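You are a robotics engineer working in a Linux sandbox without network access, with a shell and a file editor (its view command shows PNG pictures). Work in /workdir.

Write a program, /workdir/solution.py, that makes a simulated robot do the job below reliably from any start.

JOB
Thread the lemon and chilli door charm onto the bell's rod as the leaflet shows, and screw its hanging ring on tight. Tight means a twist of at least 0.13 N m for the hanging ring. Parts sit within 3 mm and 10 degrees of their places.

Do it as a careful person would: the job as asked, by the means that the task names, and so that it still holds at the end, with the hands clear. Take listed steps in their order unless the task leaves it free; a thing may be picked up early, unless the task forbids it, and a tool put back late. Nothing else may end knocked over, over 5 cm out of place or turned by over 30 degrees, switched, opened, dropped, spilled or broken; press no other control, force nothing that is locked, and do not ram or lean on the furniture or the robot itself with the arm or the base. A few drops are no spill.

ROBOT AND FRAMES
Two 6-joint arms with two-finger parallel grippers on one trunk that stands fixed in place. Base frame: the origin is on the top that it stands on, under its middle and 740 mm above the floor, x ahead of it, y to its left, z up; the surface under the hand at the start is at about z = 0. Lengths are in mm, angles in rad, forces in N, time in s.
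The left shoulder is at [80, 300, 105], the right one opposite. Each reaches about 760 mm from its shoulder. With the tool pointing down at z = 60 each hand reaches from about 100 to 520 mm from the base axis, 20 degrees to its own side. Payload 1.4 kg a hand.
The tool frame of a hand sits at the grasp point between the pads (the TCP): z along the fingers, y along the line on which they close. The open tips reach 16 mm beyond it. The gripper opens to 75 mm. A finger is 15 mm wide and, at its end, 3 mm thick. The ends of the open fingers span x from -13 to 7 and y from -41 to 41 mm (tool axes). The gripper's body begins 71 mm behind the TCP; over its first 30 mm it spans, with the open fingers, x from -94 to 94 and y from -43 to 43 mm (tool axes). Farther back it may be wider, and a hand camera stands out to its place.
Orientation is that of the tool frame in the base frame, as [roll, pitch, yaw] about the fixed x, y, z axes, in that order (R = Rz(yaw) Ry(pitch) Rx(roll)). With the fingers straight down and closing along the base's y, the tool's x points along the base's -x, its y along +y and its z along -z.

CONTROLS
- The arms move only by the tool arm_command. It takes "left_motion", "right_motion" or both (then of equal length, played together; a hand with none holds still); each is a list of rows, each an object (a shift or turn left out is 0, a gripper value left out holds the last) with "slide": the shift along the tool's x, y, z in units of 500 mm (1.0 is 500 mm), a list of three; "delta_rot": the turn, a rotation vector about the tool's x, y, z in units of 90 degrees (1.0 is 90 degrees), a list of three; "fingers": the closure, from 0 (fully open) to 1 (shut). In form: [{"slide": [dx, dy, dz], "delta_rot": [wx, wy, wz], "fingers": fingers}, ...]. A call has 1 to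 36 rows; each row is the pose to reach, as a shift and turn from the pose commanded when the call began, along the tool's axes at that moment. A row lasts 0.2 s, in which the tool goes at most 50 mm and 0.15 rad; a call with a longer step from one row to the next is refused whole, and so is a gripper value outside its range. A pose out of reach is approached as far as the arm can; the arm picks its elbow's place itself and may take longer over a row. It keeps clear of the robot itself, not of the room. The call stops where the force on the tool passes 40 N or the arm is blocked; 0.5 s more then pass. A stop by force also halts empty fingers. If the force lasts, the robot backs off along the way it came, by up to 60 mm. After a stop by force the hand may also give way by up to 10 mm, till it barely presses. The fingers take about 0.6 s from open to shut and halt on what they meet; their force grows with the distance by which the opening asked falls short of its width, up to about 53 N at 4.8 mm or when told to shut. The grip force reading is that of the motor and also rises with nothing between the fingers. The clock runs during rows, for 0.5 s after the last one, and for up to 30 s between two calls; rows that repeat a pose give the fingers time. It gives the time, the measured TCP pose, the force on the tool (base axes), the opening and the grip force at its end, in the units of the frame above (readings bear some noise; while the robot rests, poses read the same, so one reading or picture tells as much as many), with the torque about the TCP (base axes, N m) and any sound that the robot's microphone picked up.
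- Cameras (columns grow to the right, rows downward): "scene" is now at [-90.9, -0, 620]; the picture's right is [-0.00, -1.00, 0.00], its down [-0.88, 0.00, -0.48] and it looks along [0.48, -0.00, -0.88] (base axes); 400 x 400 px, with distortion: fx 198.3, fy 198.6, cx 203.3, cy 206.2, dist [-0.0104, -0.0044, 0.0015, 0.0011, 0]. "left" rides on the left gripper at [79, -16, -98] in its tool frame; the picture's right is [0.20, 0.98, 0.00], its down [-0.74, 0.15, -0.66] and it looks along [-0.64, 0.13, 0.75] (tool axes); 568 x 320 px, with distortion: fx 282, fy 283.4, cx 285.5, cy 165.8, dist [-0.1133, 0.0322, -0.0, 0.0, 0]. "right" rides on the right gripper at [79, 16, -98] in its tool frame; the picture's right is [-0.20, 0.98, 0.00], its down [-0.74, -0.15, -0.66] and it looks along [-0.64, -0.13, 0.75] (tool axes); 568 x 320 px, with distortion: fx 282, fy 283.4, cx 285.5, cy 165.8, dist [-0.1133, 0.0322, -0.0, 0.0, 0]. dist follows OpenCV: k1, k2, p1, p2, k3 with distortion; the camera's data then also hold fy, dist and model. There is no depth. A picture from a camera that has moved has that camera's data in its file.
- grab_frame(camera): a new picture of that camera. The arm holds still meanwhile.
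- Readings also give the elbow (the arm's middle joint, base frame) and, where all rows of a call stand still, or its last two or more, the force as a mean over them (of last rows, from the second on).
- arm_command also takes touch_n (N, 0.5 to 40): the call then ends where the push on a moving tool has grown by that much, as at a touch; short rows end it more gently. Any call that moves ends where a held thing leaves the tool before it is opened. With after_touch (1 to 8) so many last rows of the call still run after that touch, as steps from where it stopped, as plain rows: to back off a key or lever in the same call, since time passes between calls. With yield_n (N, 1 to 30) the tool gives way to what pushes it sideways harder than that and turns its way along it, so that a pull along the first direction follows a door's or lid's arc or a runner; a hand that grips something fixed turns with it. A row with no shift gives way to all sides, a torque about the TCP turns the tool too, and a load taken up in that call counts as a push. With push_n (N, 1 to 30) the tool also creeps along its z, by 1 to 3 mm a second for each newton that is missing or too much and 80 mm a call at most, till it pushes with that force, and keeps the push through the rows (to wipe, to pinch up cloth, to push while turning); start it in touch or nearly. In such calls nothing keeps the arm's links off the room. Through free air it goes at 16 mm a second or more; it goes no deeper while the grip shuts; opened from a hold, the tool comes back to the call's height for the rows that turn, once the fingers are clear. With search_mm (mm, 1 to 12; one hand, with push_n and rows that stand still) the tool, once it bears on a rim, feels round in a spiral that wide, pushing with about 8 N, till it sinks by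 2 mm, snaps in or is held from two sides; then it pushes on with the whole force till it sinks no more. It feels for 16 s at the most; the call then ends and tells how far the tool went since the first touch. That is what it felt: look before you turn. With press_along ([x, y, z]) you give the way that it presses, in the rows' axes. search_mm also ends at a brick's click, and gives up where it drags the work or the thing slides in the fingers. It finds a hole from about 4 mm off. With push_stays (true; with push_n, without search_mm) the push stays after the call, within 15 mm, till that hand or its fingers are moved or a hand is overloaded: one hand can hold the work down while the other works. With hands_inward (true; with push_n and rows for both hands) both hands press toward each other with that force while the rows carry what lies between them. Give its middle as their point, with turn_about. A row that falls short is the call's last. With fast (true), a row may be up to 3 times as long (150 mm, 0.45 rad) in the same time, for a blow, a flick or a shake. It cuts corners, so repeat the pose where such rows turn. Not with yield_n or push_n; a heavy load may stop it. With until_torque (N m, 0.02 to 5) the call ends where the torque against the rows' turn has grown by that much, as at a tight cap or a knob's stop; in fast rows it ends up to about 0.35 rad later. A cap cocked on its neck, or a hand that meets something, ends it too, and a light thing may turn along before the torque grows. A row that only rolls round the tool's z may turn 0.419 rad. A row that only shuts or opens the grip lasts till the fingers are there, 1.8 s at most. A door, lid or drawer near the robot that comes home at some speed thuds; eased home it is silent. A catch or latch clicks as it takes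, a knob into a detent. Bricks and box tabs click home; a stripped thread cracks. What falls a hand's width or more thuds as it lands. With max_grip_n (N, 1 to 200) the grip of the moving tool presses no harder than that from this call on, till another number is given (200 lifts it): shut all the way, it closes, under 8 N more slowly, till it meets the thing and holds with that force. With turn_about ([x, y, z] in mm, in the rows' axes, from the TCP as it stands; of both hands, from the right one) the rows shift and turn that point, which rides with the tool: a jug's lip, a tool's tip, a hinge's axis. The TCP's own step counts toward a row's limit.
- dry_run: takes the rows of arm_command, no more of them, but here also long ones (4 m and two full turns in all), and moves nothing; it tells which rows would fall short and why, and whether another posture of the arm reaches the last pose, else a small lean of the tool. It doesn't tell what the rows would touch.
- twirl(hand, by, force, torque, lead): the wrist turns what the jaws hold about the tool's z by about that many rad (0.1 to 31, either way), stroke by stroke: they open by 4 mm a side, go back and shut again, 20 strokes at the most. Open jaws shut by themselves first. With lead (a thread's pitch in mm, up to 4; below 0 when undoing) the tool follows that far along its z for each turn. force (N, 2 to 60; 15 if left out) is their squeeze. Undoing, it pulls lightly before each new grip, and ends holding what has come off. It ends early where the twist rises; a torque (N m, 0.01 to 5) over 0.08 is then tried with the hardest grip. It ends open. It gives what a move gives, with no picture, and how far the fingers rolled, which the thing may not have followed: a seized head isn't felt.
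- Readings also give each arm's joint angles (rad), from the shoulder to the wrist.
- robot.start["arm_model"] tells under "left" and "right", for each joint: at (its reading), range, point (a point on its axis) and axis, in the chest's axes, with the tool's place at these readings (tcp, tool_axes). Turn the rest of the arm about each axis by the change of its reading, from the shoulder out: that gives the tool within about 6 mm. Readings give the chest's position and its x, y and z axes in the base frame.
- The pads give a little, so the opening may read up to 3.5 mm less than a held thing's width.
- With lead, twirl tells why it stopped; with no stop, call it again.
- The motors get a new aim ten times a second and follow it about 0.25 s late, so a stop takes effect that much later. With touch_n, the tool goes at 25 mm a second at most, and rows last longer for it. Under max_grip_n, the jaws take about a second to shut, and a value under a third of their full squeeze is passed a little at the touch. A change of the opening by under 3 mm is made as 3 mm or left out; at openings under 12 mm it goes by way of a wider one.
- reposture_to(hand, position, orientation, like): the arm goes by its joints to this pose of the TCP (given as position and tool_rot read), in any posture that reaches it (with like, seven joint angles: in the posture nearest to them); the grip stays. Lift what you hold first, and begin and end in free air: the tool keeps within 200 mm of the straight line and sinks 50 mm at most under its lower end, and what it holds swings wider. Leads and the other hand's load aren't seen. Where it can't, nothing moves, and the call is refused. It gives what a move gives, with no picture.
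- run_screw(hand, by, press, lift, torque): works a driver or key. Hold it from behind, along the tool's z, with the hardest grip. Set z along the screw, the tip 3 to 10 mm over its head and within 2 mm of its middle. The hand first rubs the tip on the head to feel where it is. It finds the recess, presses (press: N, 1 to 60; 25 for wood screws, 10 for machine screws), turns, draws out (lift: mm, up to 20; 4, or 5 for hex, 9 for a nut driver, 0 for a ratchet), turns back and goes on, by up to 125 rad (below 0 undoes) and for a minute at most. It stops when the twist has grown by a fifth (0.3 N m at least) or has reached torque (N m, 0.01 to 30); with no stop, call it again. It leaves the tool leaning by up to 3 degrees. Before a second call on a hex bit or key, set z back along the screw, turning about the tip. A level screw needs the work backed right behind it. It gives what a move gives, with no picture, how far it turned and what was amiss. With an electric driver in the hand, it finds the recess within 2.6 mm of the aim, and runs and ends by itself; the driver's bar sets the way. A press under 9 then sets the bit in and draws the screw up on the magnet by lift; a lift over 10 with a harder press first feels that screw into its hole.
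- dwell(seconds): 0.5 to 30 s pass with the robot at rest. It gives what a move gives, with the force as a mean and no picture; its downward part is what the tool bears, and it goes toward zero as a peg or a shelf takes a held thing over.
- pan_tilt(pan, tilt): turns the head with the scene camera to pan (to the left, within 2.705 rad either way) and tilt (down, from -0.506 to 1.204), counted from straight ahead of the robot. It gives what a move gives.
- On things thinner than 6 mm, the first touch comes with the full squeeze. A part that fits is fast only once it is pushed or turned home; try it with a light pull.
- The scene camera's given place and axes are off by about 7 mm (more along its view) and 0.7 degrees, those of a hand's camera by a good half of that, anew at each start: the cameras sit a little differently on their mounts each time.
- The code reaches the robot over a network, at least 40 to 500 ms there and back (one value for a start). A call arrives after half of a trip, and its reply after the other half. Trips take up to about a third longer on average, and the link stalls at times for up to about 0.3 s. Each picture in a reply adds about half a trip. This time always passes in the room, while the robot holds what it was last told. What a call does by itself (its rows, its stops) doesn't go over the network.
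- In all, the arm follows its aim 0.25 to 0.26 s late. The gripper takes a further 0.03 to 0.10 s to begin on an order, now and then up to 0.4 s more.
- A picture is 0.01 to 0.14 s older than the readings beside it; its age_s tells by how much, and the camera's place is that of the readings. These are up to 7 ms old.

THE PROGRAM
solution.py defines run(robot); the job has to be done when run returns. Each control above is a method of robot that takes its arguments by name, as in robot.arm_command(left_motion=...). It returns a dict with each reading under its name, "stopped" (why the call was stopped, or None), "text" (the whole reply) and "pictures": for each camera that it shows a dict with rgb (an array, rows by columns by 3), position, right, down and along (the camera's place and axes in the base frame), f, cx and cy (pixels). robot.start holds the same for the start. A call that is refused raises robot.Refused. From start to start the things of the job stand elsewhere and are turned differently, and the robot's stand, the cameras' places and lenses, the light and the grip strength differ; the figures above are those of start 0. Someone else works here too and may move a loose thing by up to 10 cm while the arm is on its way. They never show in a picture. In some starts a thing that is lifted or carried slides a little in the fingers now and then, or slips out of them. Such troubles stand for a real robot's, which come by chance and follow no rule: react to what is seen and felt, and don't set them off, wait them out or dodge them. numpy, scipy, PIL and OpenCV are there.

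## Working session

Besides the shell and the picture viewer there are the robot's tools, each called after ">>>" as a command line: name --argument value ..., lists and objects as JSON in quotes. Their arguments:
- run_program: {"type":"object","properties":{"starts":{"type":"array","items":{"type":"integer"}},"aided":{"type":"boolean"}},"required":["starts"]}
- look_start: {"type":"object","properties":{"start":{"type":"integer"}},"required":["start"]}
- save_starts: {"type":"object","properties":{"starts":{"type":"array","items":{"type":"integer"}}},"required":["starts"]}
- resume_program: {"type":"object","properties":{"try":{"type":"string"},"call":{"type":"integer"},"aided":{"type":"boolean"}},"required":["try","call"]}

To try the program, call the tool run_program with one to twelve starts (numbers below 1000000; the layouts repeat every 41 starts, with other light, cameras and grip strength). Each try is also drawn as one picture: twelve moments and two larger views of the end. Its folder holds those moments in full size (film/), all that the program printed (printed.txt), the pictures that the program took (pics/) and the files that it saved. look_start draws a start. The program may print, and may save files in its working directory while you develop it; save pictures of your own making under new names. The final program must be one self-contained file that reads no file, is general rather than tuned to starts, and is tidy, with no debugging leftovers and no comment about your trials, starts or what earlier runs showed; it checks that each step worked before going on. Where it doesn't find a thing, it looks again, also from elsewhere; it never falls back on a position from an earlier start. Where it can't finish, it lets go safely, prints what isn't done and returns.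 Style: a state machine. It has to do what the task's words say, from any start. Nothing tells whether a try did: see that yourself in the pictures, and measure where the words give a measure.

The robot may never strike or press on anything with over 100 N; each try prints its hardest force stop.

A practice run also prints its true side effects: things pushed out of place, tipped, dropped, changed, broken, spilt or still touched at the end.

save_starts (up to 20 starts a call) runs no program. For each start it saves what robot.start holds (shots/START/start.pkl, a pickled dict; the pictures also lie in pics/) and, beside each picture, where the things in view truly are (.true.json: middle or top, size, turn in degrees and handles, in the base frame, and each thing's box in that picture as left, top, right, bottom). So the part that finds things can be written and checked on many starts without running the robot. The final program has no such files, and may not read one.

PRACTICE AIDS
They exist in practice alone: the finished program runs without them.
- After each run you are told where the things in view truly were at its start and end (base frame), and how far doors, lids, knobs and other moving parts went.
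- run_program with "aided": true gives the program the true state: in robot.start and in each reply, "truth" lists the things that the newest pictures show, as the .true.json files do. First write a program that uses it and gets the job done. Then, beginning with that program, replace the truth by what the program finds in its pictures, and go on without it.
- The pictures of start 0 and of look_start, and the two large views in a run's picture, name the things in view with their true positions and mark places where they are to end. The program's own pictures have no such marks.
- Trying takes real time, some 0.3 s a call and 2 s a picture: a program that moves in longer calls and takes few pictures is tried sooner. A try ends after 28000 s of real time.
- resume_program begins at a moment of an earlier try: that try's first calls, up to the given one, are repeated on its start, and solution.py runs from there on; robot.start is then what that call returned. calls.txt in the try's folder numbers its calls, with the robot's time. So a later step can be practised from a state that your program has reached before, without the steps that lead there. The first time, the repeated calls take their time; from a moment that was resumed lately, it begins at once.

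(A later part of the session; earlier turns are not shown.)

View /workdir/dev/v.png

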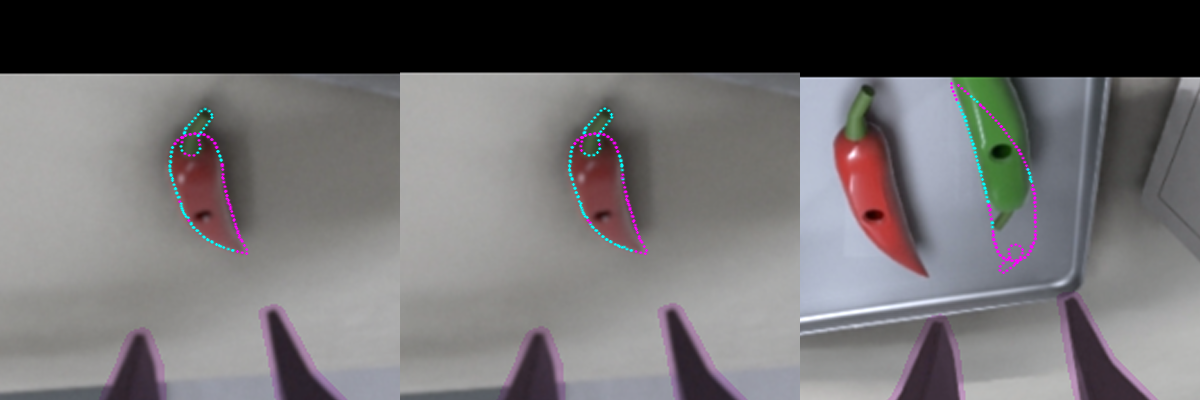

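```bash
cd /workdir && ls && wc -l src/* && cat src/00_head.py src/85_hands.py
```

```text
build.py
dev
mk.sh
pics
runs
shots
solution.py
src
src_bak10
src_bak6
src_bak7
src_bak8
src_bak9
start0
    29 src/00_head.py
   119 src/10_geom.py
   135 src/20_arm.py
   295 src/30_shapes.py
   223 src/40_vision.py
   247 src/50_room.py
   159 src/60_rig.py
   206 src/70_survey.py
   304 src/75_parts.py
   317 src/80_plan.py
   290 src/85_hands.py
   138 src/88_ring.py
   311 src/90_job.py
  2773 total
"""Thread the lemon and chilli door charm onto the bell's rod and screw its ring on tight.

The program is a state machine (class Job).  It finds the things in the pictures by fitting
their outlines, calibrates both arms on the threading block, and then takes each part in the
leaflet's order.  One hand threads the part while the other hand's camera watches the rod.

Lengths are in mm and angles in rad.  Poses are 4 x 4 matrices in the base frame.
"""
import contextlib
import enum
import itertools
import re
from collections import namedtuple
from dataclasses import dataclass

import cv2
import numpy as np
from scipy.linalg import block_diag
from scipy.optimize import least_squares
from scipy.spatial.distance import cdist
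from scipy.spatial.transform import Rotation


class Setback(Exception):
    """A step did not work out as planned.  The weight tells how much that counts."""

    def __init__(self, what, weight=1):
        super().__init__(what)
        self.weight = weight
# ------------------------------------------------------------------------------ handling parts

IN_HAND = (2.5, 0.4, 2.5, 2.5 * DEG, 7 * DEG, 2.5 * DEG)      # spread of a grasp, in tool axes
MOST_LAG = 8.0                                                # of a free hand behind its command
LOW_SHAKE = np.array([1.0, 1.0, 0.3])
PECKS = 2 * np.array([0 * X, X, -X, Y, -Y])                   # where a hole is tried for the rod


class Hands:
    """Picks parts up, lays them down and threads them."""

    def __init__(self, rig, scout):
        self.rig, self.scout, self.room = rig, scout, rig.room

    def go_down(self, arm, above, near, goal):
        """Lower the tool to a goal close over the table.  Returns by how much it falls short."""
        arm.way_out = [near, above]
        if not self.rig.glide(arm, near, goal, mm=8, shake=LOW_SHAKE):
            raise Setback(f"the {arm.name} hand was stopped on its way down")
        return place(goal) - place(arm.tool())

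    def sight_below(self, part, reach):
        """The part's pose as the hand that hovers over it sees it."""
        view, kind, bodies = self.rig.look(reach.arm).pin(), part.kind, []
        for shift in np.vstack([0 * Z, hoop(0 * Z, Z, 6, 6)]) - 0.7 * part.sunk * Z:
            bodies.append(Body(kind.shapes + kind.mouths, shifted(reach.frame, shift),
                               (3, 3, 1, 0.005, 0.005, 2 * DEG)))
            fit(bodies[-1:], [view], (8, 6, 4, 3, 2))
        body = max(bodies, key=lambda body: body.support + 0.1 * (body is bodies[0]))
        if body.support < 0.55 or norm(place(body.pose - reach.frame)) > 11:
            self.room.forget(part)
            self.scout.take_stock(view)
            raise Setback(f"the {kind.name} is not where it lay")
        return body.pose

    def pick(self, part, reach):
        rig, arm, kind = self.rig, reach.arm, part.kind
        rig.park(self.room.other(arm))
        rig.travel(arm, arm.solve(reach.way[0]))
        rig.set_opening(arm, reach.opening)
        seen = self.sight_below(part, reach)
        above, near, goal = seen @ inverse(reach.frame) @ reach.way
        miss = self.go_down(arm, above, near, goal)
        if miss[2] < -6:
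            self.room.forget(part)
            raise Setback(f"the fingers met something on their way to the {kind.name}")
        if norm(miss) > 0.9:
            rig.glide(arm, shifted(rig.aimed_at(arm), np.clip(miss, -2, 2)), shake=0.6 * LOW_SHAKE)
        rig.grip(arm)
        if not -5 < arm.width - reach.width < 2:
            rig.set_opening(arm, reach.opening)
            self.room.forget(part)
            raise Setback(f"the fingers did not close on the {kind.name}")
        miss = (place(goal) - place(arm.tool())) @ axes(goal)
        arm.grasp = shifted(inverse(goal) @ seen, miss * [1, 0, 1])
        arm.load, arm.held_width = part, arm.width
        self.room.loose.remove(part)
        rig.withdraw(arm)
        self.check_load(arm)

    def check_load(self, arm):
        if arm.width < arm.held_width - 4:
            raise Setback(f"the {arm.load.kind.name} slipped out of the fingers")

    def held_body(self, arm, slide=np.zeros(6)):
        """The held part; the hand's shadow may turn any of it nearly black."""
        kind = arm.load.kind
        shapes = [Shape(lambda rgb, lit=shape.colour: np.maximum(lit(rgb), shade(rgb)),
                        [shape.corners[piece] for piece in shape.pieces]) for shape in kind.shapes]
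        spread = np.array(IN_HAND) * ([1, 1, 1, 0.3, 0.12, 0.3] if kind is LEMON else 1)
        return Body(shapes, arm.tool() @ nudged(arm.grasp, slide), spread, axes(arm.tool()))

    def measure_grasp(self, arm):
        """See in the hand's own camera how the part sits in the fingers; False if it can't."""
        self.check_load(arm)
        view, bodies = self.rig.look(arm).pin(), []
        for x, z, pitch in [(0, 0, 0), *itertools.product((-5, 5), (-4, 5), (-0.3, 0, 0.3))]:
            bodies.append(self.held_body(arm, np.array([x, 0, z, 0, pitch, 0])))
            fit(bodies[-1:], [view], (10, 7, 5, 3, 2))
            if bodies[-1].support > 0.75:
                break
        body = max(bodies, key=lambda body: body.support + 0.15 * (body is bodies[0]))
        if body.support > 0.5:
            arm.grasp = inverse(arm.tool()) @ body.pose
        return body.support > 0.5

    def headroom(self, arm, tools):
        """How high the lowest spot of the hand and its load is, for each of the tool's poses."""
        balls = moved_balls(tools, np.vstack([moved_balls(arm.grasp, arm.load.kind.balls),
                                              hand_balls(arm.side, arm.width)]))
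        return np.min(balls[..., 2] - balls[..., 3], axis=-1)

    def lay_down(self, reach):
        """Bring the held part into light touch with the table, and let go of it."""
        rig, arm, part = self.rig, reach.arm, reach.arm.load
        rig.park(self.room.other(arm))
        rig.travel(arm, arm.solve(reach.way[0]))
        self.measure_grasp(arm)
        above, near, goal = reach.way
        goal = shifted(goal, -self.headroom(arm, goal) * Z)
        self.go_down(arm, above, near, shifted(goal, -3.5 * Z))
        self.check_load(arm)
        part.pose, arm.load = goal @ arm.grasp, None
        self.room.loose.append(part)
        rig.set_opening(arm, reach.opening)
        rig.withdraw(arm)

    def put_away(self, arm):
        """Lay the held part down on any open spot of the table, as low as the grasp allows."""
        spots = self.room.open_spots(arm.load, 70, unseen=True)
        tools = pose(tool_axes(0, np.arange(-20, 46, 5) * DEG))
        tools = shifted(tools, -self.headroom(arm, tools)[:, None] * Z)
        tool = tools[np.argmin(place(tools @ arm.grasp)[:, 2] + 5 * tools[:, 2, 2])]
        goals = pose(rot(Z, heading(spots - arm.point[0])), spots) @ tool
        above = arm.solve(shifted(goals, (SAFE_HEIGHT + 20) * Z))
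        known = cdist(spots, TABLE_SPOTS[self.room.seen]).min(axis=1, initial=1) < 1
        merit = ease(arm, above) + known - norm(spots - place(arm.tool())) / 400
        for height in (8, 40):
            low = arm.solve(shifted(goals, height * Z))
            merit[(self.room.spare(arm, low, arm.width, []) < 0) | (arm.leeway(low) < 0.05)] -= 9
        self.rig.park(self.room.other(arm))
        q = self.rig.first_free(arm, above, merit)
        if q is None:
            raise Setback(f"there is no room to put the {arm.load.kind.name} down")
        way = shifted(arm.tool(q), -np.array([[0], [SAFE_HEIGHT], [SAFE_HEIGHT + 20]]) * Z)
        arm.held_width = arm.width
        self.lay_down(Reach(arm, None, way, arm.width, arm.width + 16))

    def pass_over(self, way, reach):
        """One hand holds its part out, the other takes it, and the first backs off on its way."""
        rig, taker, giver = self.rig, reach.arm, self.room.other(reach.arm)
        rig.park(taker)
        rig.travel(giver, giver.solve(way[0]))
        rig.set_opening(taker, reach.opening)
        rig.travel(taker, taker.solve(reach.way[0]))
        self.check_load(giver)
        taker.way_out = [reach.way[0]]
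        if not rig.glide(taker, reach.way[-1], mm=6, shake=0.9):
            raise Setback(f"the {taker.name} hand was stopped on its way to the other")
        rig.grip(taker)
        if abs(taker.width - reach.width) > 4:
            rig.set_opening(taker, reach.opening)
            raise Setback(f"the fingers did not close on the {giver.load.kind.name}")
        rig.set_opening(giver, reach.opening)
        taker.load, giver.load, giver.way_out = giver.load, None, [way[-1]]
        taker.grasp, taker.held_width = inverse(reach.way[-1]) @ reach.frame, taker.width
        rig.withdraw(giver)
        rig.withdraw(taker)

    def post_watcher(self, arm, tools):
        """Put the other hand's camera where it sees the rod's top across the own camera's view."""
        rig, watcher = self.rig, self.room.other(arm)
        tip = mapped(self.room.rod, ROD_TOP * Z)
        rig.set_opening(watcher, FULL_OPENING)
        q = rig.viewpoints(watcher, tip, (175, 250), (35, 70), (10, 22), 22, 4000)
        sight = tip - place(watcher.tool(q) @ watcher.lens)
        own = heading(tip - place(tools[0] @ arm.lens))
        points = np.vstack([mapped(tools[0] @ arm.grasp, arm.load.kind.shapes[0].corners[::7]),
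                            np.linspace(tip, tip - 20 * Z, 20)])
        merit = (np.abs(np.sin(heading(sight) - own)) - norm(sight) / 400
                 - 1.5 * np.abs(unit(sight)[:, 2] + 0.12)
                 + 3 * rig.would_show(watcher, q, points).mean(axis=1))
        post = rig.first_free(watcher, q, merit, np.vstack([arm.q, arm.solve(tools)]))
        if post is None:
            raise Setback("there is no place from which to watch the rod")
        rig.travel(watcher, post)

    def sight_on_rod(self, arm, doubt):
        """Fit the held part and the rod in both hands' pictures, relative to the holding hand.

        The doubt is the spread of the rod's known place.
        """
        self.check_load(arm)
        room, watcher = self.room, self.room.other(arm)
        own, side = self.rig.look(arm).pin(), self.rig.look(watcher)
        side.spread, hidden = np.repeat([2, 0.4 * DEG], 3), side.hidden
        hand = [mapped(arm.tool(), piece) for piece in hand_pieces(arm.width)]
        part = self.held_body(arm)
        step = STEPS[len(room.threaded)]
        rod = Body(rod_shapes(min(step.seat - step.kind.half + 8, ROD_TOP - 9)), room.rod,
                   (doubt, doubt, doubt, 0.03 * DEG, 0.03 * DEG, 1e-4))
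        for margin, reaches in ((6, (9, 7, 5, 4)), (2, (3, 2, 2))):
            side.hidden = hidden | side.cover(hand, margin)
            side.pose = fit([part, rod], [own, side], reaches)[1]
        self.debug = own, side, part, rod
        if part.support < 0.45 or rod.support < 0.4:
            raise Setback(f"the {arm.load.kind.name} and the rod don't show as expected")
        arm.grasp, room.rod = inverse(arm.tool()) @ part.pose, rod.pose
        return part.pose

    def over_rod(self, arm, top):
        """The tool's pose that holds the part upright over the rod, turned as in top."""
        spot = mapped(self.room.rod, (ROD_TOP + TIP_GAP + arm.load.kind.half) * Z)
        return pose(axes(top), spot) @ inverse(arm.grasp)

    def line_up(self, arm, descent):
        """Bring the part's hole right over the rod's tip."""
        rig, kind = self.rig, arm.load.kind
        tool = self.over_rod(arm, descent.top)
        # A chilli first waits beside the rod, where it does not hide it.
        asides = np.outer([-24, 24], descent.top[:3, 1]) if kind in CHILLIES else [4 * Z]
        q = arm.solve(shifted(tool, np.vstack([asides, 0 * Z])))
        rig.travel(arm, q[np.argmax(np.minimum(arm.leeway(q), LEEWAY))])
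        self.measure_grasp(arm)
        self.post_watcher(arm, shifted(tool, np.linspace(0, -descent.depth, 3)[:, None] * Z))
        self.sight_on_rod(arm, 2.5)
        for gain in (1, 1, 0.7, 0.6, 0.5, 0.5, 0.5):
            step = gain * step_between(arm.tool(), self.over_rod(arm, descent.top))
            arrived = rig.glide(arm, nudged(rig.aimed_at(arm), step), mm=8, shake=0.9)
            if not arrived or norm(place(arm.aim - arm.read)) > MOST_LAG:
                raise Setback(f"the {arm.name} hand is held back over the rod")
            held = self.sight_on_rod(arm, 0.6)
            miss = mapped(held, -kind.half * Z) - mapped(self.room.rod, ROD_TOP * Z)
            upright = angle_between(held[:3, 2], Z) < 2.5 * DEG
            if upright and norm(miss[:2]) < (0.6 if kind is RING else 1.1):
                return
        if norm(miss[:2]) > 1.3:
            raise Setback(f"the {kind.name} could not be lined up with the rod")

    def lower(self, arm, goal, wiggles=2):
        """Slide the held part down the rod.  Returns whether the hand got down to the goal."""
        for shake in [0.0] + wiggles * [np.array([1.8, 1.8, 0])]:
            if not self.rig.glide(arm, goal, mm=4, shake=shake):
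                return False
            lag = place(arm.tool() - goal)
            if norm(lag[:2]) > MOST_LAG:
                raise Setback(f"the {arm.name} hand strays from its way down the rod")
            if lag[2] < 4:
                return True
        return False

    def thread(self, arm, descent):
        """Lower the lined-up part down the rod, and let go of it."""
        rig, part, lined_up = self.rig, arm.load, self.rig.aimed_at(arm)
        to_seat = (lined_up @ arm.grasp)[2, 3] - STEPS[len(self.room.threaded)].seat
        depth = min(descent.depth, to_seat - 1)
        for offset in PECKS:
            top = shifted(lined_up, axes(descent.top) @ offset)
            if offset.any():
                rig.glide(arm, top, shake=0.9)
            arm.way_out = [top]
            self.check_load(arm)
            if self.lower(arm, shifted(top, -min(depth, TIP_GAP + 8) * Z), 1):
                break
            self.check_load(arm)
            rig.withdraw(arm)
        else:
            raise Setback(f"the {part.kind.name} did not go over the rod's tip")
        if depth > TIP_GAP + 8:
            self.lower(arm, shifted(top, -depth * Z))
        rig.set_opening(arm, arm.held_width + LET_GO + 1)
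        self.hand_over_to_rod(arm)
        rig.withdraw(arm)

    def hand_over_to_rod(self, arm):
        """Note that the part which was held should now sit on the rod."""
        part, arm.load = arm.load, None
        yaw = self.room.yaw_of(arm.tool() @ arm.grasp)
        part.pose = self.room.on_rod(STEPS[len(self.room.threaded)].seat, yaw)
        self.room.threaded.append(part)

    def push_down(self, reach):
        """Take a part that is stuck on the rod, and slide it down."""
        rig, arm = self.rig, reach.arm
        above, taken, seated = reach.way
        rig.park(self.room.other(arm))
        rig.set_opening(arm, reach.opening)
        rig.travel(arm, arm.solve(above))
        arm.way_out = [above]
        if not self.lower(arm, taken, 0):
            raise Setback(f"the {arm.name} hand was stopped on its way down")
        rig.grip(arm)
        try:
            self.lower(arm, seated)
        finally:
            rig.set_opening(arm, reach.opening)
        rig.withdraw(arm)

    def nudge(self, arm, way):
        """Push a threaded chilli round; the way's last two poses lead off it."""
        rig = self.rig
        rig.park(self.room.other(arm))
        rig.grip(arm)
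        rig.travel(arm, arm.solve(way[0]))
        arm.way_out = [way[1], way[0]]
        if not (rig.glide(arm, way[1], mm=6, shake=0.9) and rig.glide(arm, *way[2:-2], mm=3)):
            raise Setback(f"the {arm.name} hand was stopped on its way to the chilli")
        arm.way_out = list(way[-2:])
        rig.withdraw(arm)
        rig.set_opening(arm, FULL_OPENING)
```

```bash
cd /workdir && cat src/80_plan.py
```

```text
# ------------------------------------------------------------------------------ planning grasps

# Ways to hold a part: the tool's pose in the part's frame, the part's width there, and a cost.
Grips = namedtuple("Grips", "tool width cost")
# A free way to a part: the tool's poses from above down to it, the opening, and how cramped it is.
Reach = namedtuple("Reach", "arm frame way width opening cost", defaults=[0.0])
# A free way down the rod: the part's pose over its top, and how far it can be lowered from there.
Descent = namedtuple("Descent", "merit top depth")

PAD = np.array([0.5, 0, 10.0])        # the spot of the fingertips that meets a small part
HOVER = 62.0                          # how high over a part the hand starts down to it
TIP_GAP = 8.0                         # how high over the rod's tip a part is lined up
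MOST_FALL = 58.0                      # how far a part may slide down the rod by itself
LEEWAY = 0.035                        # how far plans keep from the joints' limits
MAKESHIFT = 3.0                       # a grip of this cost serves only to move a part on the table
LET_GO = 12.0                         # how much wider than a threaded part the fingers open


def grips_for(kind):
    deep = np.array([-2.0, 0, 4]) if kind is LEMON else PAD

    def across(point, spin, tilts, width, cost=0.0, lean=0.0, pad=deep):
        tilt = np.arange(*tilts, 5 if cost < MAKESHIFT else 10) * DEG
        R = rot(Z, spin * DEG) @ rot(X, lean * DEG) @ tool_axes(0, tilt)
        rows.extend((T, width, cost) for T in pose(R, point - turned(R, pad)))

    rows = []
    if kind is RING:
        for lean in (0, -20, 20, -40, 40):
            across(EYE_MIDDLE, 90, (35, 150), 29.8, abs(lean) / 25, lean)
        for off in (-24, -12, 12, 24):
            across(EYE_MIDDLE, 90 + off, (35, 115), 5.6 + 24.2 * np.cos(off * DEG), abs(off) / 12)
        for off, lean in itertools.product(range(-72, 73, 12), range(-24, 25, 12)):
            across(-1 * Z, 90 + off, (40, 171), 14.9, MAKESHIFT + abs(lean) / 12, lean)
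        for side, off in itertools.product((-90, 90), (0, -15, 15)):
            across(EYE_MIDDLE - 6.5 * rot(Y, off * DEG)[:, 2], 90, (10, 171), 42.4,
                   MAKESHIFT + 0.5 + abs(off) / 15, side + off)
    elif kind is LEMON:
        across(0 * Z, 90, (-80, 101), 45.0)
        for lean, width in [(20, 46.0), (45, 48.5), (70, 50.0), (90, 50.0)]:
            across(0 * Z, 90, (30, 151), width, MAKESHIFT + np.sin(2 * lean * DEG), lean)
        for lean in range(-30, 31, 10):
            across(0 * Z, 90, (-80, 101), 45 + abs(lean) / 20, MAKESHIFT + 1.5, lean, PAD)
    elif kind is BEAD:
        across(0 * Z, 90, (-80, 101), 23.0)
        across(0 * Z, 90, (90, 91), 16.0, MAKESHIFT, 90)
    else:
        for spin in (0, 180):
            across(0.35 * Y, spin, (-25, 50), 16.6)
            for k in range(2, 7):
                bend = heading(POD[k + 1] - POD[k - 1]) / DEG
                for lean in (-12, 0, 12) if k % 2 else range(0, 360, 12):
                    across(POD[k, :3], spin + bend, (-20, 45), 2 * POD[k, 3],
                           MAKESHIFT + abs(POD[k, 0]) / 30, lean)
    return Grips(*map(np.array, zip(*rows)))


def ease(arm, q, least=LEEWAY):
    """A merit from 0 down for keeping off the joints' limits; hopeless where too near."""
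    leeway = arm.leeway(q)
    stretch = ramp(norm(place(arm.reading(q)) - arm.point[1]), 420, 650)
    return np.where(leeway > least, -2 * ramp(leeway, 0.25, LEEWAY) ** 2 - stretch, -np.inf)


def uprightness(tools):
    """A merit from 0 down for how the tool is turned at the table; hopeless where too flat."""
    merit = -3 * np.abs(tools[..., 2, 1]) - 2 * ramp(tools[..., 2, 2], -0.9, -0.7)
    steep = (tools[..., 2, 2] < -0.6) & (np.abs(tools[..., 2, 1]) < 0.6) & (tools[..., 2, 0] < 0.7)
    return np.where(steep, merit, -np.inf)


def best_first(merit, most):
    """The indices of the most promising entries of an array, the best first."""
    order = np.argsort(-merit, axis=None)[:most]
    return [np.unravel_index(k, merit.shape) for k in order if np.isfinite(merit.flat[k])]


def plan_nudge(room, part, turn):
    """An arm, and the way on which its shut fingers push a threaded chilli round by one end."""
    def spun(angles):
        return about(place(room.rod), rot(Z, np.sign(turn) * angles))

    end, aside, tilt, roll = grid(range(3), *(np.arange(*span) * DEG for span in
                                              [(-75, 76, 15), (50, 111, 10), (-90, 91, 45)]))
    points = mapped(part.pose, np.array([POD[8], POD[7], STEM[1]])[end, :3])
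    R = tool_axes(heading(place(room.rod) - points) + aside, tilt) @ rot(Z, roll)
    tools = pose(R, points - turned(R, 12 * Z))
    angles = np.r_[np.linspace(-12 * DEG, abs(turn), 6), abs(turn) - 10 * DEG]
    best = -np.inf, None, None
    for arm in room.arms:
        merit = ease(arm, arm.solve(spun(angles - 8 * DEG)[:, None] @ tools)).min(axis=0)
        for (k,) in best_first(merit, 200):
            behind = spun(np.arange(-45, 1) * DEG) @ tools[k]
            touch = np.argmax(ball_gap(moved_balls(behind, hand_balls(arm.side, 0)),
                                       part.balls()) < 0)
            arc = spun(angles) @ behind[touch]
            way = np.array([arc[0] @ pose(p=-45 * Z), *arc, arc[-1] @ pose(p=-45 * Z)])
            q = arm.solve(way)
            spare = room.spare(arm, q, 0, [part]).min()
            value = min(spare, 5) + ease(arm, q).min()
            if touch > 0 and spare > 0 and value > best[0]:
                best = value, arm, way
    if best[1] is None:
        raise Setback(f"the {part.kind.name} can't be reached on the rod")
    return best[1:]


class Planner:
    """Finds ways to bring one step's part onto the rod.  The idle arm is taken to be parked."""

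    def __init__(self, room, step):
        self.room, self.step, self.kind = room, step, step.kind
        self.grips = grips_for(step.kind)
        self.rests = step.kind.rests[[0, 2] if step.kind.round else [0]]    # for laying it down
        self.slack = 0.0              # how far the margins are narrowed, for want of room
        self.onward = {arm: np.array([self.descent(arm, tool, width).merit if cost < MAKESHIFT
                                      else -np.inf for tool, width, cost in zip(*self.grips)])
                       for arm in room.arms}

    def gap(self, arm, tools, width, part=None, carried=None):
        """The room to spare round the arm; carried is the part's pose in the tool frame."""
        carried = None if carried is None else moved_balls(carried, self.kind.balls)
        return self.room.spare(arm, arm.solve(tools), width, [part], carried, self.slack)

    def tip_in_sight(self, arm, tools):
        """A merit from 0 down for how well the hand's camera sees the rod's tip past the parts."""
        gap = sight_gap(place(tools @ arm.lens), mapped(self.room.rod, (ROD_TOP - 4) * Z),
                        np.vstack([part.balls() for part in self.room.threaded]))
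        return np.where(gap > 0.5, -2 * ramp(gap, 4, 0.5), -np.inf)

    def descent(self, arm, grip, width, leeway=LEEWAY):
        """The best way down the rod with a grip."""
        step = self.step
        spins = np.arange(24) * 15 * DEG if step.yaw is None else np.array([step.yaw])
        top = ROD_TOP + TIP_GAP + self.kind.half
        full = top - step.seat
        depths = np.linspace(0, full, int(full / 12) + 2)
        tops = self.room.on_rod(top, spins)
        tools = shifted((tops @ grip)[:, None], -depths[:, None] * Z)
        q = arm.solve(tools)
        along = np.minimum.accumulate(ease(arm, q, leeway), axis=1) - 1.2 * np.abs(q[:, :1, 5])
        if self.kind is RING:
            along += self.tip_in_sight(arm, tools[:, :1])
        needed = np.argmax(full - depths <= (0 if self.kind is RING else MOST_FALL))
        best = Descent(-np.inf, None, 0.0)
        for (k,) in best_first(along[:, needed], 3):
            free = np.isfinite(along[k]) & (self.gap(arm, tools[k], width + LET_GO) > 0)
            last = np.argmin(np.r_[free, False]) - 1
            merit = along[k, last] - (full - depths[last]) / 30
            if last >= needed and merit > best.merit:
                best = Descent(merit, tops[k], depths[last])
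        return best

    def regrip(self, part):
        """A way to take a part that is stuck on the rod and bring it to its seat; else None."""
        yaws = self.room.yaw_of(part.pose) + np.arange(24 if self.kind.round else 1) * 15 * DEG
        heights = [ROD_TOP + TIP_GAP + self.kind.half, part.pose[2, 3], self.step.seat]
        frames = np.array([self.room.on_rod(heights, yaw) for yaw in yaws])
        tools = frames[:, None] @ self.grips.tool[:, None]
        merit = np.array([ease(arm, arm.solve(tools)).min(axis=-1) - self.grips.cost
                          for arm in self.room.arms])
        for a, f, g in best_first(merit, 60):
            arm, way, width = self.room.arms[a], tools[f, g], self.grips.width[g]
            if self.gap(arm, straight_line(way[0], way[2], 12, 1), width + LET_GO, part).min() > 0:
                return Reach(arm, frames[f, 1], way, width, width + LET_GO)
        return None

    def way_down(self, arm, part, frame, tool, width):
        """A free way to the part as it would lie at frame; None if there is none."""
        own = moved_balls(frame, self.kind.balls)
        goals = shifted(tool, np.arange(5)[:, None] * unit(Z - tool[2, 1] * tool[:3, 1]))
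        free = self.gap(arm, goals, width + 5, part) > 0
        if free.any():
            free &= self.gap(arm, goals, width, part) > 0
            fingers = moved_balls(goals, hand_balls(arm.side, width + 3))
            free &= ball_gap(fingers, own) > -0.3 - 1.5 * self.slack
        if not free.any():
            return None
        options = [(lift / 4 + (16 - spare) / 8, lift, spare) for spare in (16, 10, 6) for lift
                   in np.flatnonzero(free & (self.gap(arm, goals, width + spare + 3, part) > 0))]
        cost, lift, spare = min(options + [(4.0, np.argmax(free), 5)])
        goal, opening = goals[lift], min(width + spare, FULL_OPENING)
        near, carried = shifted(goal, 16 * Z), inverse(goal) @ frame
        snug = min(0, self.room.gap(own[None] + [0, 0, 8, 0], skip=[part])[0] - 3)
        outward = unit((place(goal) - arm.point[0]) * [1, 1, 0])
        for turn, way in itertools.product(np.array([0, 15, 30]) * DEG, range(3)):
            R = axes(goal) @ rot(Y, turn)
            way_up = [-R[:, 2] / max(-R[2, 2], 0.7), Z, Z + 0.6 * outward][way]
            above = pose(R, place(near) + (HOVER - 16) * way_up)
            path = np.concatenate([straight_line(goal, near, 8.1, 1),
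                                   straight_line(near, above, 15, 0.15)])
            if (arm.leeway(arm.solve(path)).min() > 0.03
                    and self.gap(arm, path, opening + 3 * (spare > 5), part).min() > 0
                    and self.gap(arm, path[1:], width, part, carried).min() > snug):
                return Reach(arm, frame, [above, near, goal], width, opening, cost)
        return None

    def low_merit(self, arm, tools):
        """A merit for tool poses at the table, as far as the arm alone decides."""
        merit = uprightness(tools)
        steep = np.isfinite(merit)
        merit[steep] += ease(arm, arm.solve(tools[steep]))
        return merit

    def picks(self, part, bonus, most, slack=0.0):
        """Free ways to a part with their merits, the best first."""
        T = part.pose
        if self.kind.round:
            T = pose(rot(Z, heading(T[:3, 2]) + np.pi / 2) @ rot(X, angle_between(Z, T[:3, 2])),
                     place(T))
        frames = T @ look_alikes(self.kind, 24)
        tools = frames[:, None] @ self.grips.tool
        merit = np.array([self.low_merit(arm, tools) + bonus[arm] - self.grips.cost
                          for arm in self.room.arms])
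        found, self.slack = [], slack
        for a, f, g in best_first(merit, int(1500 * (1 + slack))):
            arm, width = self.room.arms[a], self.grips.width[g]
            reach = self.way_down(arm, part, frames[f], tools[f, g], width)
            if reach:
                found.append((merit[a, f, g] - reach.cost, reach))
                if len(found) == most:
                    break
        self.slack = 0.0
        return sorted(found, key=lambda pick: -pick[0])

    def pick_for_rod(self, part):
        """The best way to take a part so that it can go straight onto the rod, with its merit."""
        return (self.picks(part, self.onward, 8) + [(-np.inf, None)])[0]

    def rest_places(self, part):
        """Poses on the open table from which a part may go on to the rod: frames and merits."""
        spots = self.room.open_spots(part, 62 if self.kind in CHILLIES else 48)
        turns = pose(rot(Z, np.arange(24) * 15 * DEG))[:, None] @ self.rests
        poses = shifted(turns.reshape(-1, 4, 4)[None], spots[:, None]).reshape(-1, 4, 4)
        frames = poses[:, None] @ look_alikes(self.kind, 2)
        ways = [(arm, g, onward[g]) for arm, onward in self.onward.items()
                for g in np.flatnonzero(np.isfinite(onward) & (self.grips.cost == 0))]
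        merit = np.array([self.low_merit(arm, frames @ self.grips.tool[g]) + onward
                          for arm, g, onward in ways]).reshape(len(ways), *frames.shape[:2])
        checked = {}

        def leads_on(k):
            if k not in checked:
                checked[k] = any(self.way_down(ways[w][0], part, frames[k, f],
                                               frames[k, f] @ self.grips.tool[ways[w][1]],
                                               self.grips.width[ways[w][1]])
                                 for w, f in best_first(merit[:, k], 1))
            return checked[k]

        return frames, merit.max(axis=(0, 2), initial=-np.inf), leads_on

    def set_down(self, arm, part, grip, width, places):
        """The best way to lay the held part down in one of the places, with its merit."""
        frames, onward, leads_on = places
        merit, hopeful = np.full(frames.shape[:2], -np.inf), np.isfinite(onward)
        way = norm(place(frames[hopeful]) - place(part.pose))
        merit[hopeful] = (self.low_merit(arm, frames[hopeful] @ grip) + onward[hopeful, None]
                          - way / 800)
        for k in best_first(merit, 40):
            reach = leads_on(k[0]) and self.way_down(arm, part, frames[k], frames[k] @ grip, width)
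            if reach:
                return merit[k] - reach.cost, reach
        return -np.inf, None

    def picks_for_table(self, part, slack):
        """Ways to take a part so that it can be laid down better, the best first."""
        places, options = self.rest_places(part), []
        rests = (self.rests[:, None] @ look_alikes(self.kind, 2)).reshape(-1, 1, 4, 4)
        at_rest = uprightness(rests @ self.grips.tool).max(axis=0, initial=-8)
        for merit, reach in self.picks(part, dict.fromkeys(self.room.arms, at_rest), 40, slack):
            grip = inverse(reach.frame) @ reach.way[-1]
            merit += max(self.set_down(reach.arm, part, grip, reach.width, places)[0], -25)
            options.append((merit, reach))
        return sorted(options, key=lambda option: -option[0])

    def picks_for_passing(self, part, slack):
        """Ways to take a chilli that lies rolled over so that the other hand can right it.

        The fingers take one end, best by two flat sides, and have their narrow edge to the rest.
        """
        if abs(part.roll()) < 60 * DEG:
            return []
        tools = self.grips.tool
        by_end = mapped(tools, PAD)[:, 0] * np.sign(tools[:, 0, 0]) < -15
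        roll = np.abs(np.arctan2(tools[:, 1, 2], -tools[:, 2, 2]))
        firmness = self.grips.width / 2 - 5 * np.abs(np.sin(2 * roll))
        bonus = np.where(by_end & (roll > 65 * DEG), firmness, -np.inf)
        return self.picks(part, dict.fromkeys(self.room.arms, bonus), 10, slack)

    def passing(self, giver, rng, count=3000):
        """How the other hand takes a held chilli right side up.

        Returns the giver's way, from where it holds the chilli out, and the taker's reach.
        """
        room, grips, taker = self.room, self.grips, self.room.other(giver)
        hands = moved_balls(giver.grasp @ grips.tool, hand_balls(taker.side, giver.width))
        between = ball_gap(hands, hand_balls(giver.side, giver.width)) - ARM_MARGIN
        useful = np.flatnonzero((uprightness(grips.tool) > -0.5) & (between > 3))
        spots = rng.uniform([100, -150, 100], [420, 150, 330], (count, 3))
        aside, tilt, roll = rng.uniform([-1, 0.6, -2], [1, 2, 2], (count, 3)).T
        R = tool_axes(heading(spots - giver.point[0]) + aside, tilt) @ rot(Z, roll)
        offers, back = pose(R, spots), pose(p=np.outer([0, -30, -60], Z))
        given = offers[:, None] @ back
        taken = ((offers @ giver.grasp)[:, None] @ grips.tool[useful])[:, :, None] @ back
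        q_given, q_taken = giver.solve(given), taker.solve(taken)
        merit = ease(giver, q_given).min(axis=-1) - spots[:, 2] / 100
        merit = merit[:, None] + ease(taker, q_taken).min(axis=-1) + between[useful] / 8
        for k, g in best_first(merit, 600):
            width = grips.width[useful[g]]
            apart = ball_gap(arm_balls(taker, q_taken[k, g], width, as_read=True),
                             arm_balls(giver, q_given[k], giver.width, as_read=True)[0])
            if (apart.min() > ARM_MARGIN + 2
                    and room.clearance(giver, q_given[k], taker.parked).min() > TRAVEL_MARGIN
                    and room.clearance(taker, q_taken[k, g], giver.parked).min() > TRAVEL_MARGIN):
                return given[k], Reach(taker, offers[k] @ giver.grasp, taken[k, g, ::-1], width,
                                       width + 24)
        raise Setback(f"the {self.kind.name} can't be passed to the other hand")
```

```bash
cd /workdir && cat src/90_job.py
```

```text
# ------------------------------------------------------------------------------ the job

class State(enum.Enum):
    SURVEY = enum.auto()              # find the big things from the head
    CALIBRATE = enum.auto()           # find the arms' errors by looking at the block
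    FIND = enum.auto()                # find and measure the next part, and plan its way
    PICK = enum.auto()
    CHECK_GRASP = enum.auto()         # see how it sits in the fingers
    PASS_OVER = enum.auto()           # give a chilli that lay rolled over to the other hand
    LAY_DOWN = enum.auto()            # put it where it can be taken better
    LINE_UP = enum.auto()
    THREAD = enum.auto()
    CHECK = enum.auto()               # see how it sits on the rod
    PUSH_DOWN = enum.auto()           # free a part that is stuck above its seat
    STRAIGHTEN = enum.auto()          # turn the threaded chillies as the leaflet shows them
    RUN_DOWN = enum.auto()            # screw the ring down till it is seated
    TIGHTEN = enum.auto()
    SQUARE_UP = enum.auto()           # turn the charm on till it faces as it did
    RECOVER = enum.auto()
    GIVE_UP = enum.auto()
    CLEAR = enum.auto()               # take the hands away
    DONE = enum.auto()


class Job:
    """The state machine.  Each state is a method that returns the next state."""

    HEAD_POSES = [(0, 1.07), (0.25, 1.0), (-0.25, 1.0), (0, 0.85)]
    MOST_SETBACKS, MOST_STRAIGHTENINGS, MOST_STROKES = 24, 20, 30
    MOST_ASKEW = 5 * DEG
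    SLACKS = 0, 0.35, 0.7, 1, 1.3, 2, 2.6, 3.2, 3.8

    def __init__(self, robot):
        self.rig = Rig(robot)
        self.room, self.scout = self.rig.room, Scout(self.rig)
        self.hands = Hands(self.rig, self.scout)
        self.count = 0                # steps whose part has been seen in its place
        self.setbacks = 0             # failures and detours since the last progress
        self.straightenings = 0
        self.failed = None            # the state that met the last setback
        self.last_seen = None         # where the present part was laid down or lost
        self.planner = self.part = self.reach = self.descent = self.screwing = None
        self.purpose = None           # the state for which the present grip is meant
        self.facing = None            # the top chilli's yaw before the ring was turned
        self.tight = False
        self.remarks = []

    def run(self):
        state = State.SURVEY
        while state is not State.DONE:
            try:
                state = getattr(self, state.name.lower())()
            except Setback as setback:
                print(f"{state.name}: {setback}")
                self.setbacks += setback.weight
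                if state is not State.RECOVER:
                    self.failed = state
                state = State.RECOVER
            if self.setbacks > self.MOST_SETBACKS:
                self.setbacks, state = 0, State.GIVE_UP

    @property
    def step(self):
        return STEPS[self.count]

    def survey(self):
        rig, room = self.rig, self.room
        if self.setbacks:
            rig.turn_head(*self.HEAD_POSES[self.setbacks % len(self.HEAD_POSES)])
        find_furniture(rig.look_from_head(), room, rig.rng)
        room.choose_parking()
        for arm in room.arms:
            rig.park(arm)
        find_furniture(rig.look_from_head(), room, rig.rng)
        if (room.board is None or room.tray is None) and self.setbacks < 3:
            raise Setback("the board or the tray is not in sight")
        return State.CALIBRATE

    def calibrate(self):
        rig, room, sightings = self.rig, self.room, []
        for arm in room.arms:
            rig.park(room.other(arm))
            sightings += filter(None, [sight_fingers(rig, arm)])
            visited, wanted = [], len(sightings) + 6
            while len(sightings) < wanted:
                q = block_viewpoint(rig, arm, visited)
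                if q is None or len(visited) == 10:
                    raise Setback(f"the {arm.name} hand's camera does not find the block")
                visited.append(q)
                rig.travel(arm, q)
                sightings += filter(None, [sight_block(rig, arm)])
                if len(sightings) > wanted - 6:
                    misfits = calibrate(room, sightings)
        if np.median(misfits) > 8:
            raise Setback("the sightings of the block do not agree")
        views = [s.view for s in sightings if s.q is not None]
        for s in sightings:
            if s.q is not None:
                s.view.pose, s.view.spread = s.arm.tool(s.q) @ s.arm.lens, View.SPREAD
        refine_furniture(views, room, rig.rng)
        self.setbacks = room.caution = 0
        return State.FIND

    def find(self):
        room, kind = self.room, self.step.kind
        if self.planner is None or self.planner.step is not self.step:
            self.planner = Planner(room, self.step)
        planner = self.planner
        home = room.tray if kind in CHILLIES else room.board
        near = place(room.block if home is None else home)
        parts = self.scout.search(kind, near if self.last_seen is None else self.last_seen)
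        parts.sort(key=lambda part: -planner.pick_for_rod(part)[0])
        for part in parts:
            self.part = self.scout.inspect(part)
            self.reach = planner.pick_for_rod(self.part)[1]
            if self.reach and self.reach.cost < 3:
                self.purpose = State.LINE_UP
                return State.PICK
            detours = {State.PASS_OVER: planner.picks_for_passing,
                       State.LAY_DOWN: planner.picks_for_table}
            for slack, self.purpose in itertools.product(self.SLACKS, detours):
                for _, self.reach in detours[self.purpose](self.part, slack):
                    if self.rig.permits(self.reach):
                        return State.PICK
        raise Setback(f"no {kind.name} can be taken as it lies")

    def pick(self):
        self.hands.pick(self.part, self.reach)
        return State.CHECK_GRASP

    def check_grasp(self):
        """A part that doesn't show well is taken anew; failing that, both cameras try for it."""
        shows = self.hands.measure_grasp(self.reach.arm)
        if self.purpose is State.LINE_UP and not shows and self.setbacks < 12:
            return State.LAY_DOWN
        return self.purpose

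    def pass_over(self):
        way, reach = self.planner.passing(self.reach.arm, self.rig.rng)
        try:
            self.hands.pass_over(way, reach)
        finally:
            if reach.arm.load:
                self.reach, self.purpose = reach, State.LAY_DOWN
        return State.CHECK_GRASP

    def lay_down(self):
        arm, part, planner = self.reach.arm, self.part, self.planner
        _, reach = planner.set_down(arm, part, inverse(arm.grasp), self.reach.width,
                                    planner.rest_places(part))
        if reach:
            self.hands.lay_down(reach)
        else:
            self.hands.put_away(arm)
        self.last_seen = place(part.pose)
        self.setbacks += 1
        return State.FIND

    def line_up(self):
        arm = self.reach.arm
        self.descent = self.planner.descent(arm, inverse(arm.grasp), self.reach.width, 0.01)
        if self.descent.top is None:
            return State.LAY_DOWN
        self.hands.line_up(arm, self.descent)
        return State.THREAD

    def thread(self):
        self.hands.thread(self.reach.arm, self.descent)
        if self.screwing:
            self.screwing.run = 0.0
        return State.CHECK

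    def check(self):
        room, step = self.room, self.step
        seen = self.scout.inspect_rod(step, self.reach.arm)
        if seen is None:
            room.threaded.pop()
            room.seen[:], self.last_seen = False, place(room.rod)
            raise Setback(f"the {step.kind.name} is not on the rod")
        self.part = room.threaded[-1] = seen
        if seen.pose[2, 3] > step.seat + 5 + self.setbacks / 6:
            return State.PUSH_DOWN
        self.count, self.last_seen = self.count + 1, None
        if step.kind is RING:
            return State.STRAIGHTEN
        self.setbacks = room.caution = 0
        askew = abs(self.turn_wanted(step, seen)) > self.MOST_ASKEW
        return State.STRAIGHTEN if askew else State.FIND

    def turn_wanted(self, step, part):
        return 0.0 if step.yaw is None else wrap(step.yaw - self.room.yaw_of(part.pose))

    def push_down(self):
        reach = self.planner.regrip(self.part)
        if reach is None:
            raise Setback(f"the {self.part.kind.name} can't be reached on the rod")
        self.hands.push_down(reach)
        self.setbacks += 1
        return State.CHECK

    def straighten(self):
        """Nudge the lowest chilli that is askew; those above it may ride along."""
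        onward = State.FIND if self.count < len(STEPS) else State.RUN_DOWN
        self.straightenings += 1
        if self.straightenings > self.MOST_STRAIGHTENINGS:
            self.remarks.append("the chillies may not all be turned as the leaflet shows")
            return onward
        for step, part in self.scout.inspect_chillies(self.reach.arm):
            turn = np.clip(self.turn_wanted(step, part), -35 * DEG, 35 * DEG)
            if abs(turn) > self.MOST_ASKEW:
                self.hands.nudge(*plan_nudge(self.room, part, turn))
                part.pose = part.pose @ pose(rot(Z, turn))
                return State.STRAIGHTEN
        return onward

    def run_down(self):
        screwing = self.screwing = self.screwing or Screwing(self.rig)
        screwing.sight()
        if self.facing is None:
            self.facing = self.room.yaw_of(screwing.chilli.pose)
        for _ in range(self.MOST_STROKES):
            twist, turn = screwing.stroke(-np.pi)
            if turn > -12 * DEG:
                screwing.idle_twist.append(twist)
            elif screwing.run > 4 * np.pi or screwing.gap_below() < 1.5:
                return State.TIGHTEN
            else:
                for _ in range(4):
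                    screwing.stroke(np.pi)
                raise Setback("the ring bound before it was down")
        raise Setback("the ring does not run down its thread")

    def tighten(self):
        screwing = self.screwing
        for push in (15, 18, 20):
            for _ in range(3):
                if not screwing.lies_for_tightening():
                    screwing.stroke(-np.pi, 0.5)
            twist, turn = screwing.stroke(-np.pi, push)
            twist -= np.median(screwing.idle_twist or [0.12])
            if turn < -15 * DEG and twist > 1.3 * TIGHT_NM:
                self.tight = True
                return State.SQUARE_UP
        raise Setback(f"the ring took a twist of only {twist:.2f} N m")

    def square_up(self):
        screwing = self.screwing
        if not screwing.arm.way_out:
            screwing.sight()
        for strokes in range(10):
            turn = wrap(self.facing + RING_DRAG - self.room.yaw_of(screwing.chilli.pose))
            if abs(turn) < (2 + strokes / 4) * DEG:
                return State.CLEAR
            screwing.stroke(turn - 2 * np.pi * (turn > 20 * DEG), 0.5)
        raise Setback("the charm does not turn to face as it did")

    def recover(self):
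        """Get the hands out of close quarters, and go on from what is in them and on the rod."""
        rig, room = self.rig, self.room
        if self.failed in (State.SURVEY, State.CALIBRATE):
            return State.SURVEY
        for arm in room.arms:
            if arm.load and arm.width < (7 if self.failed is State.THREAD else 2):
                self.note_loss(arm)
            rig.withdraw(arm)
        for arm in room.arms:
            if arm.load and arm.width > arm.held_width - 4 and self.setbacks % 3:
                return State.CHECK_GRASP
            if arm.load:
                self.hands.put_away(arm)
                self.last_seen = place(self.part.pose)
        if self.tight:
            return State.SQUARE_UP
        self.count = min(self.count, len(STEPS) - 1)
        return State.CHECK if len(room.threaded) > self.count else State.FIND

    def note_loss(self, arm):
        """A part that slipped out lies anywhere below, or on the rod if it was lost over it."""
        self.last_seen = place(arm.tool() @ arm.grasp) * [1, 1, 0]
        self.room.seen[:] = False
        if norm(self.last_seen - place(self.room.rod)) < 12:
            self.rig.set_opening(arm, arm.held_width + LET_GO + 1)
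            self.hands.hand_over_to_rod(arm)
        arm.load = None

    def give_up(self):
        for arm in 3 * self.room.arms:
            if arm.load:
                with contextlib.suppress(Setback):
                    self.hands.put_away(arm)
        self.remarks += [f"step {number}, the {step.kind.name}, is not on the rod"
                         for number, step in enumerate(STEPS, 1)
                         if number > len(self.room.threaded)]
        self.remarks.append("the charm is turned askew" if self.tight else "the ring is not tight")
        return State.CLEAR

    def clear(self):
        for arm in self.room.arms if self.room.block is not None else []:
            try:
                self.rig.park(arm)
            except Setback as setback:
                self.remarks.append(f"a hand may not be clear: {setback}")
        for remark in self.remarks:
            print("Not done:", remark)
        if not self.remarks:
            print("The charm is threaded and its ring is tight.")
        return State.DONE


def run(robot):
    Job(robot).run()
```

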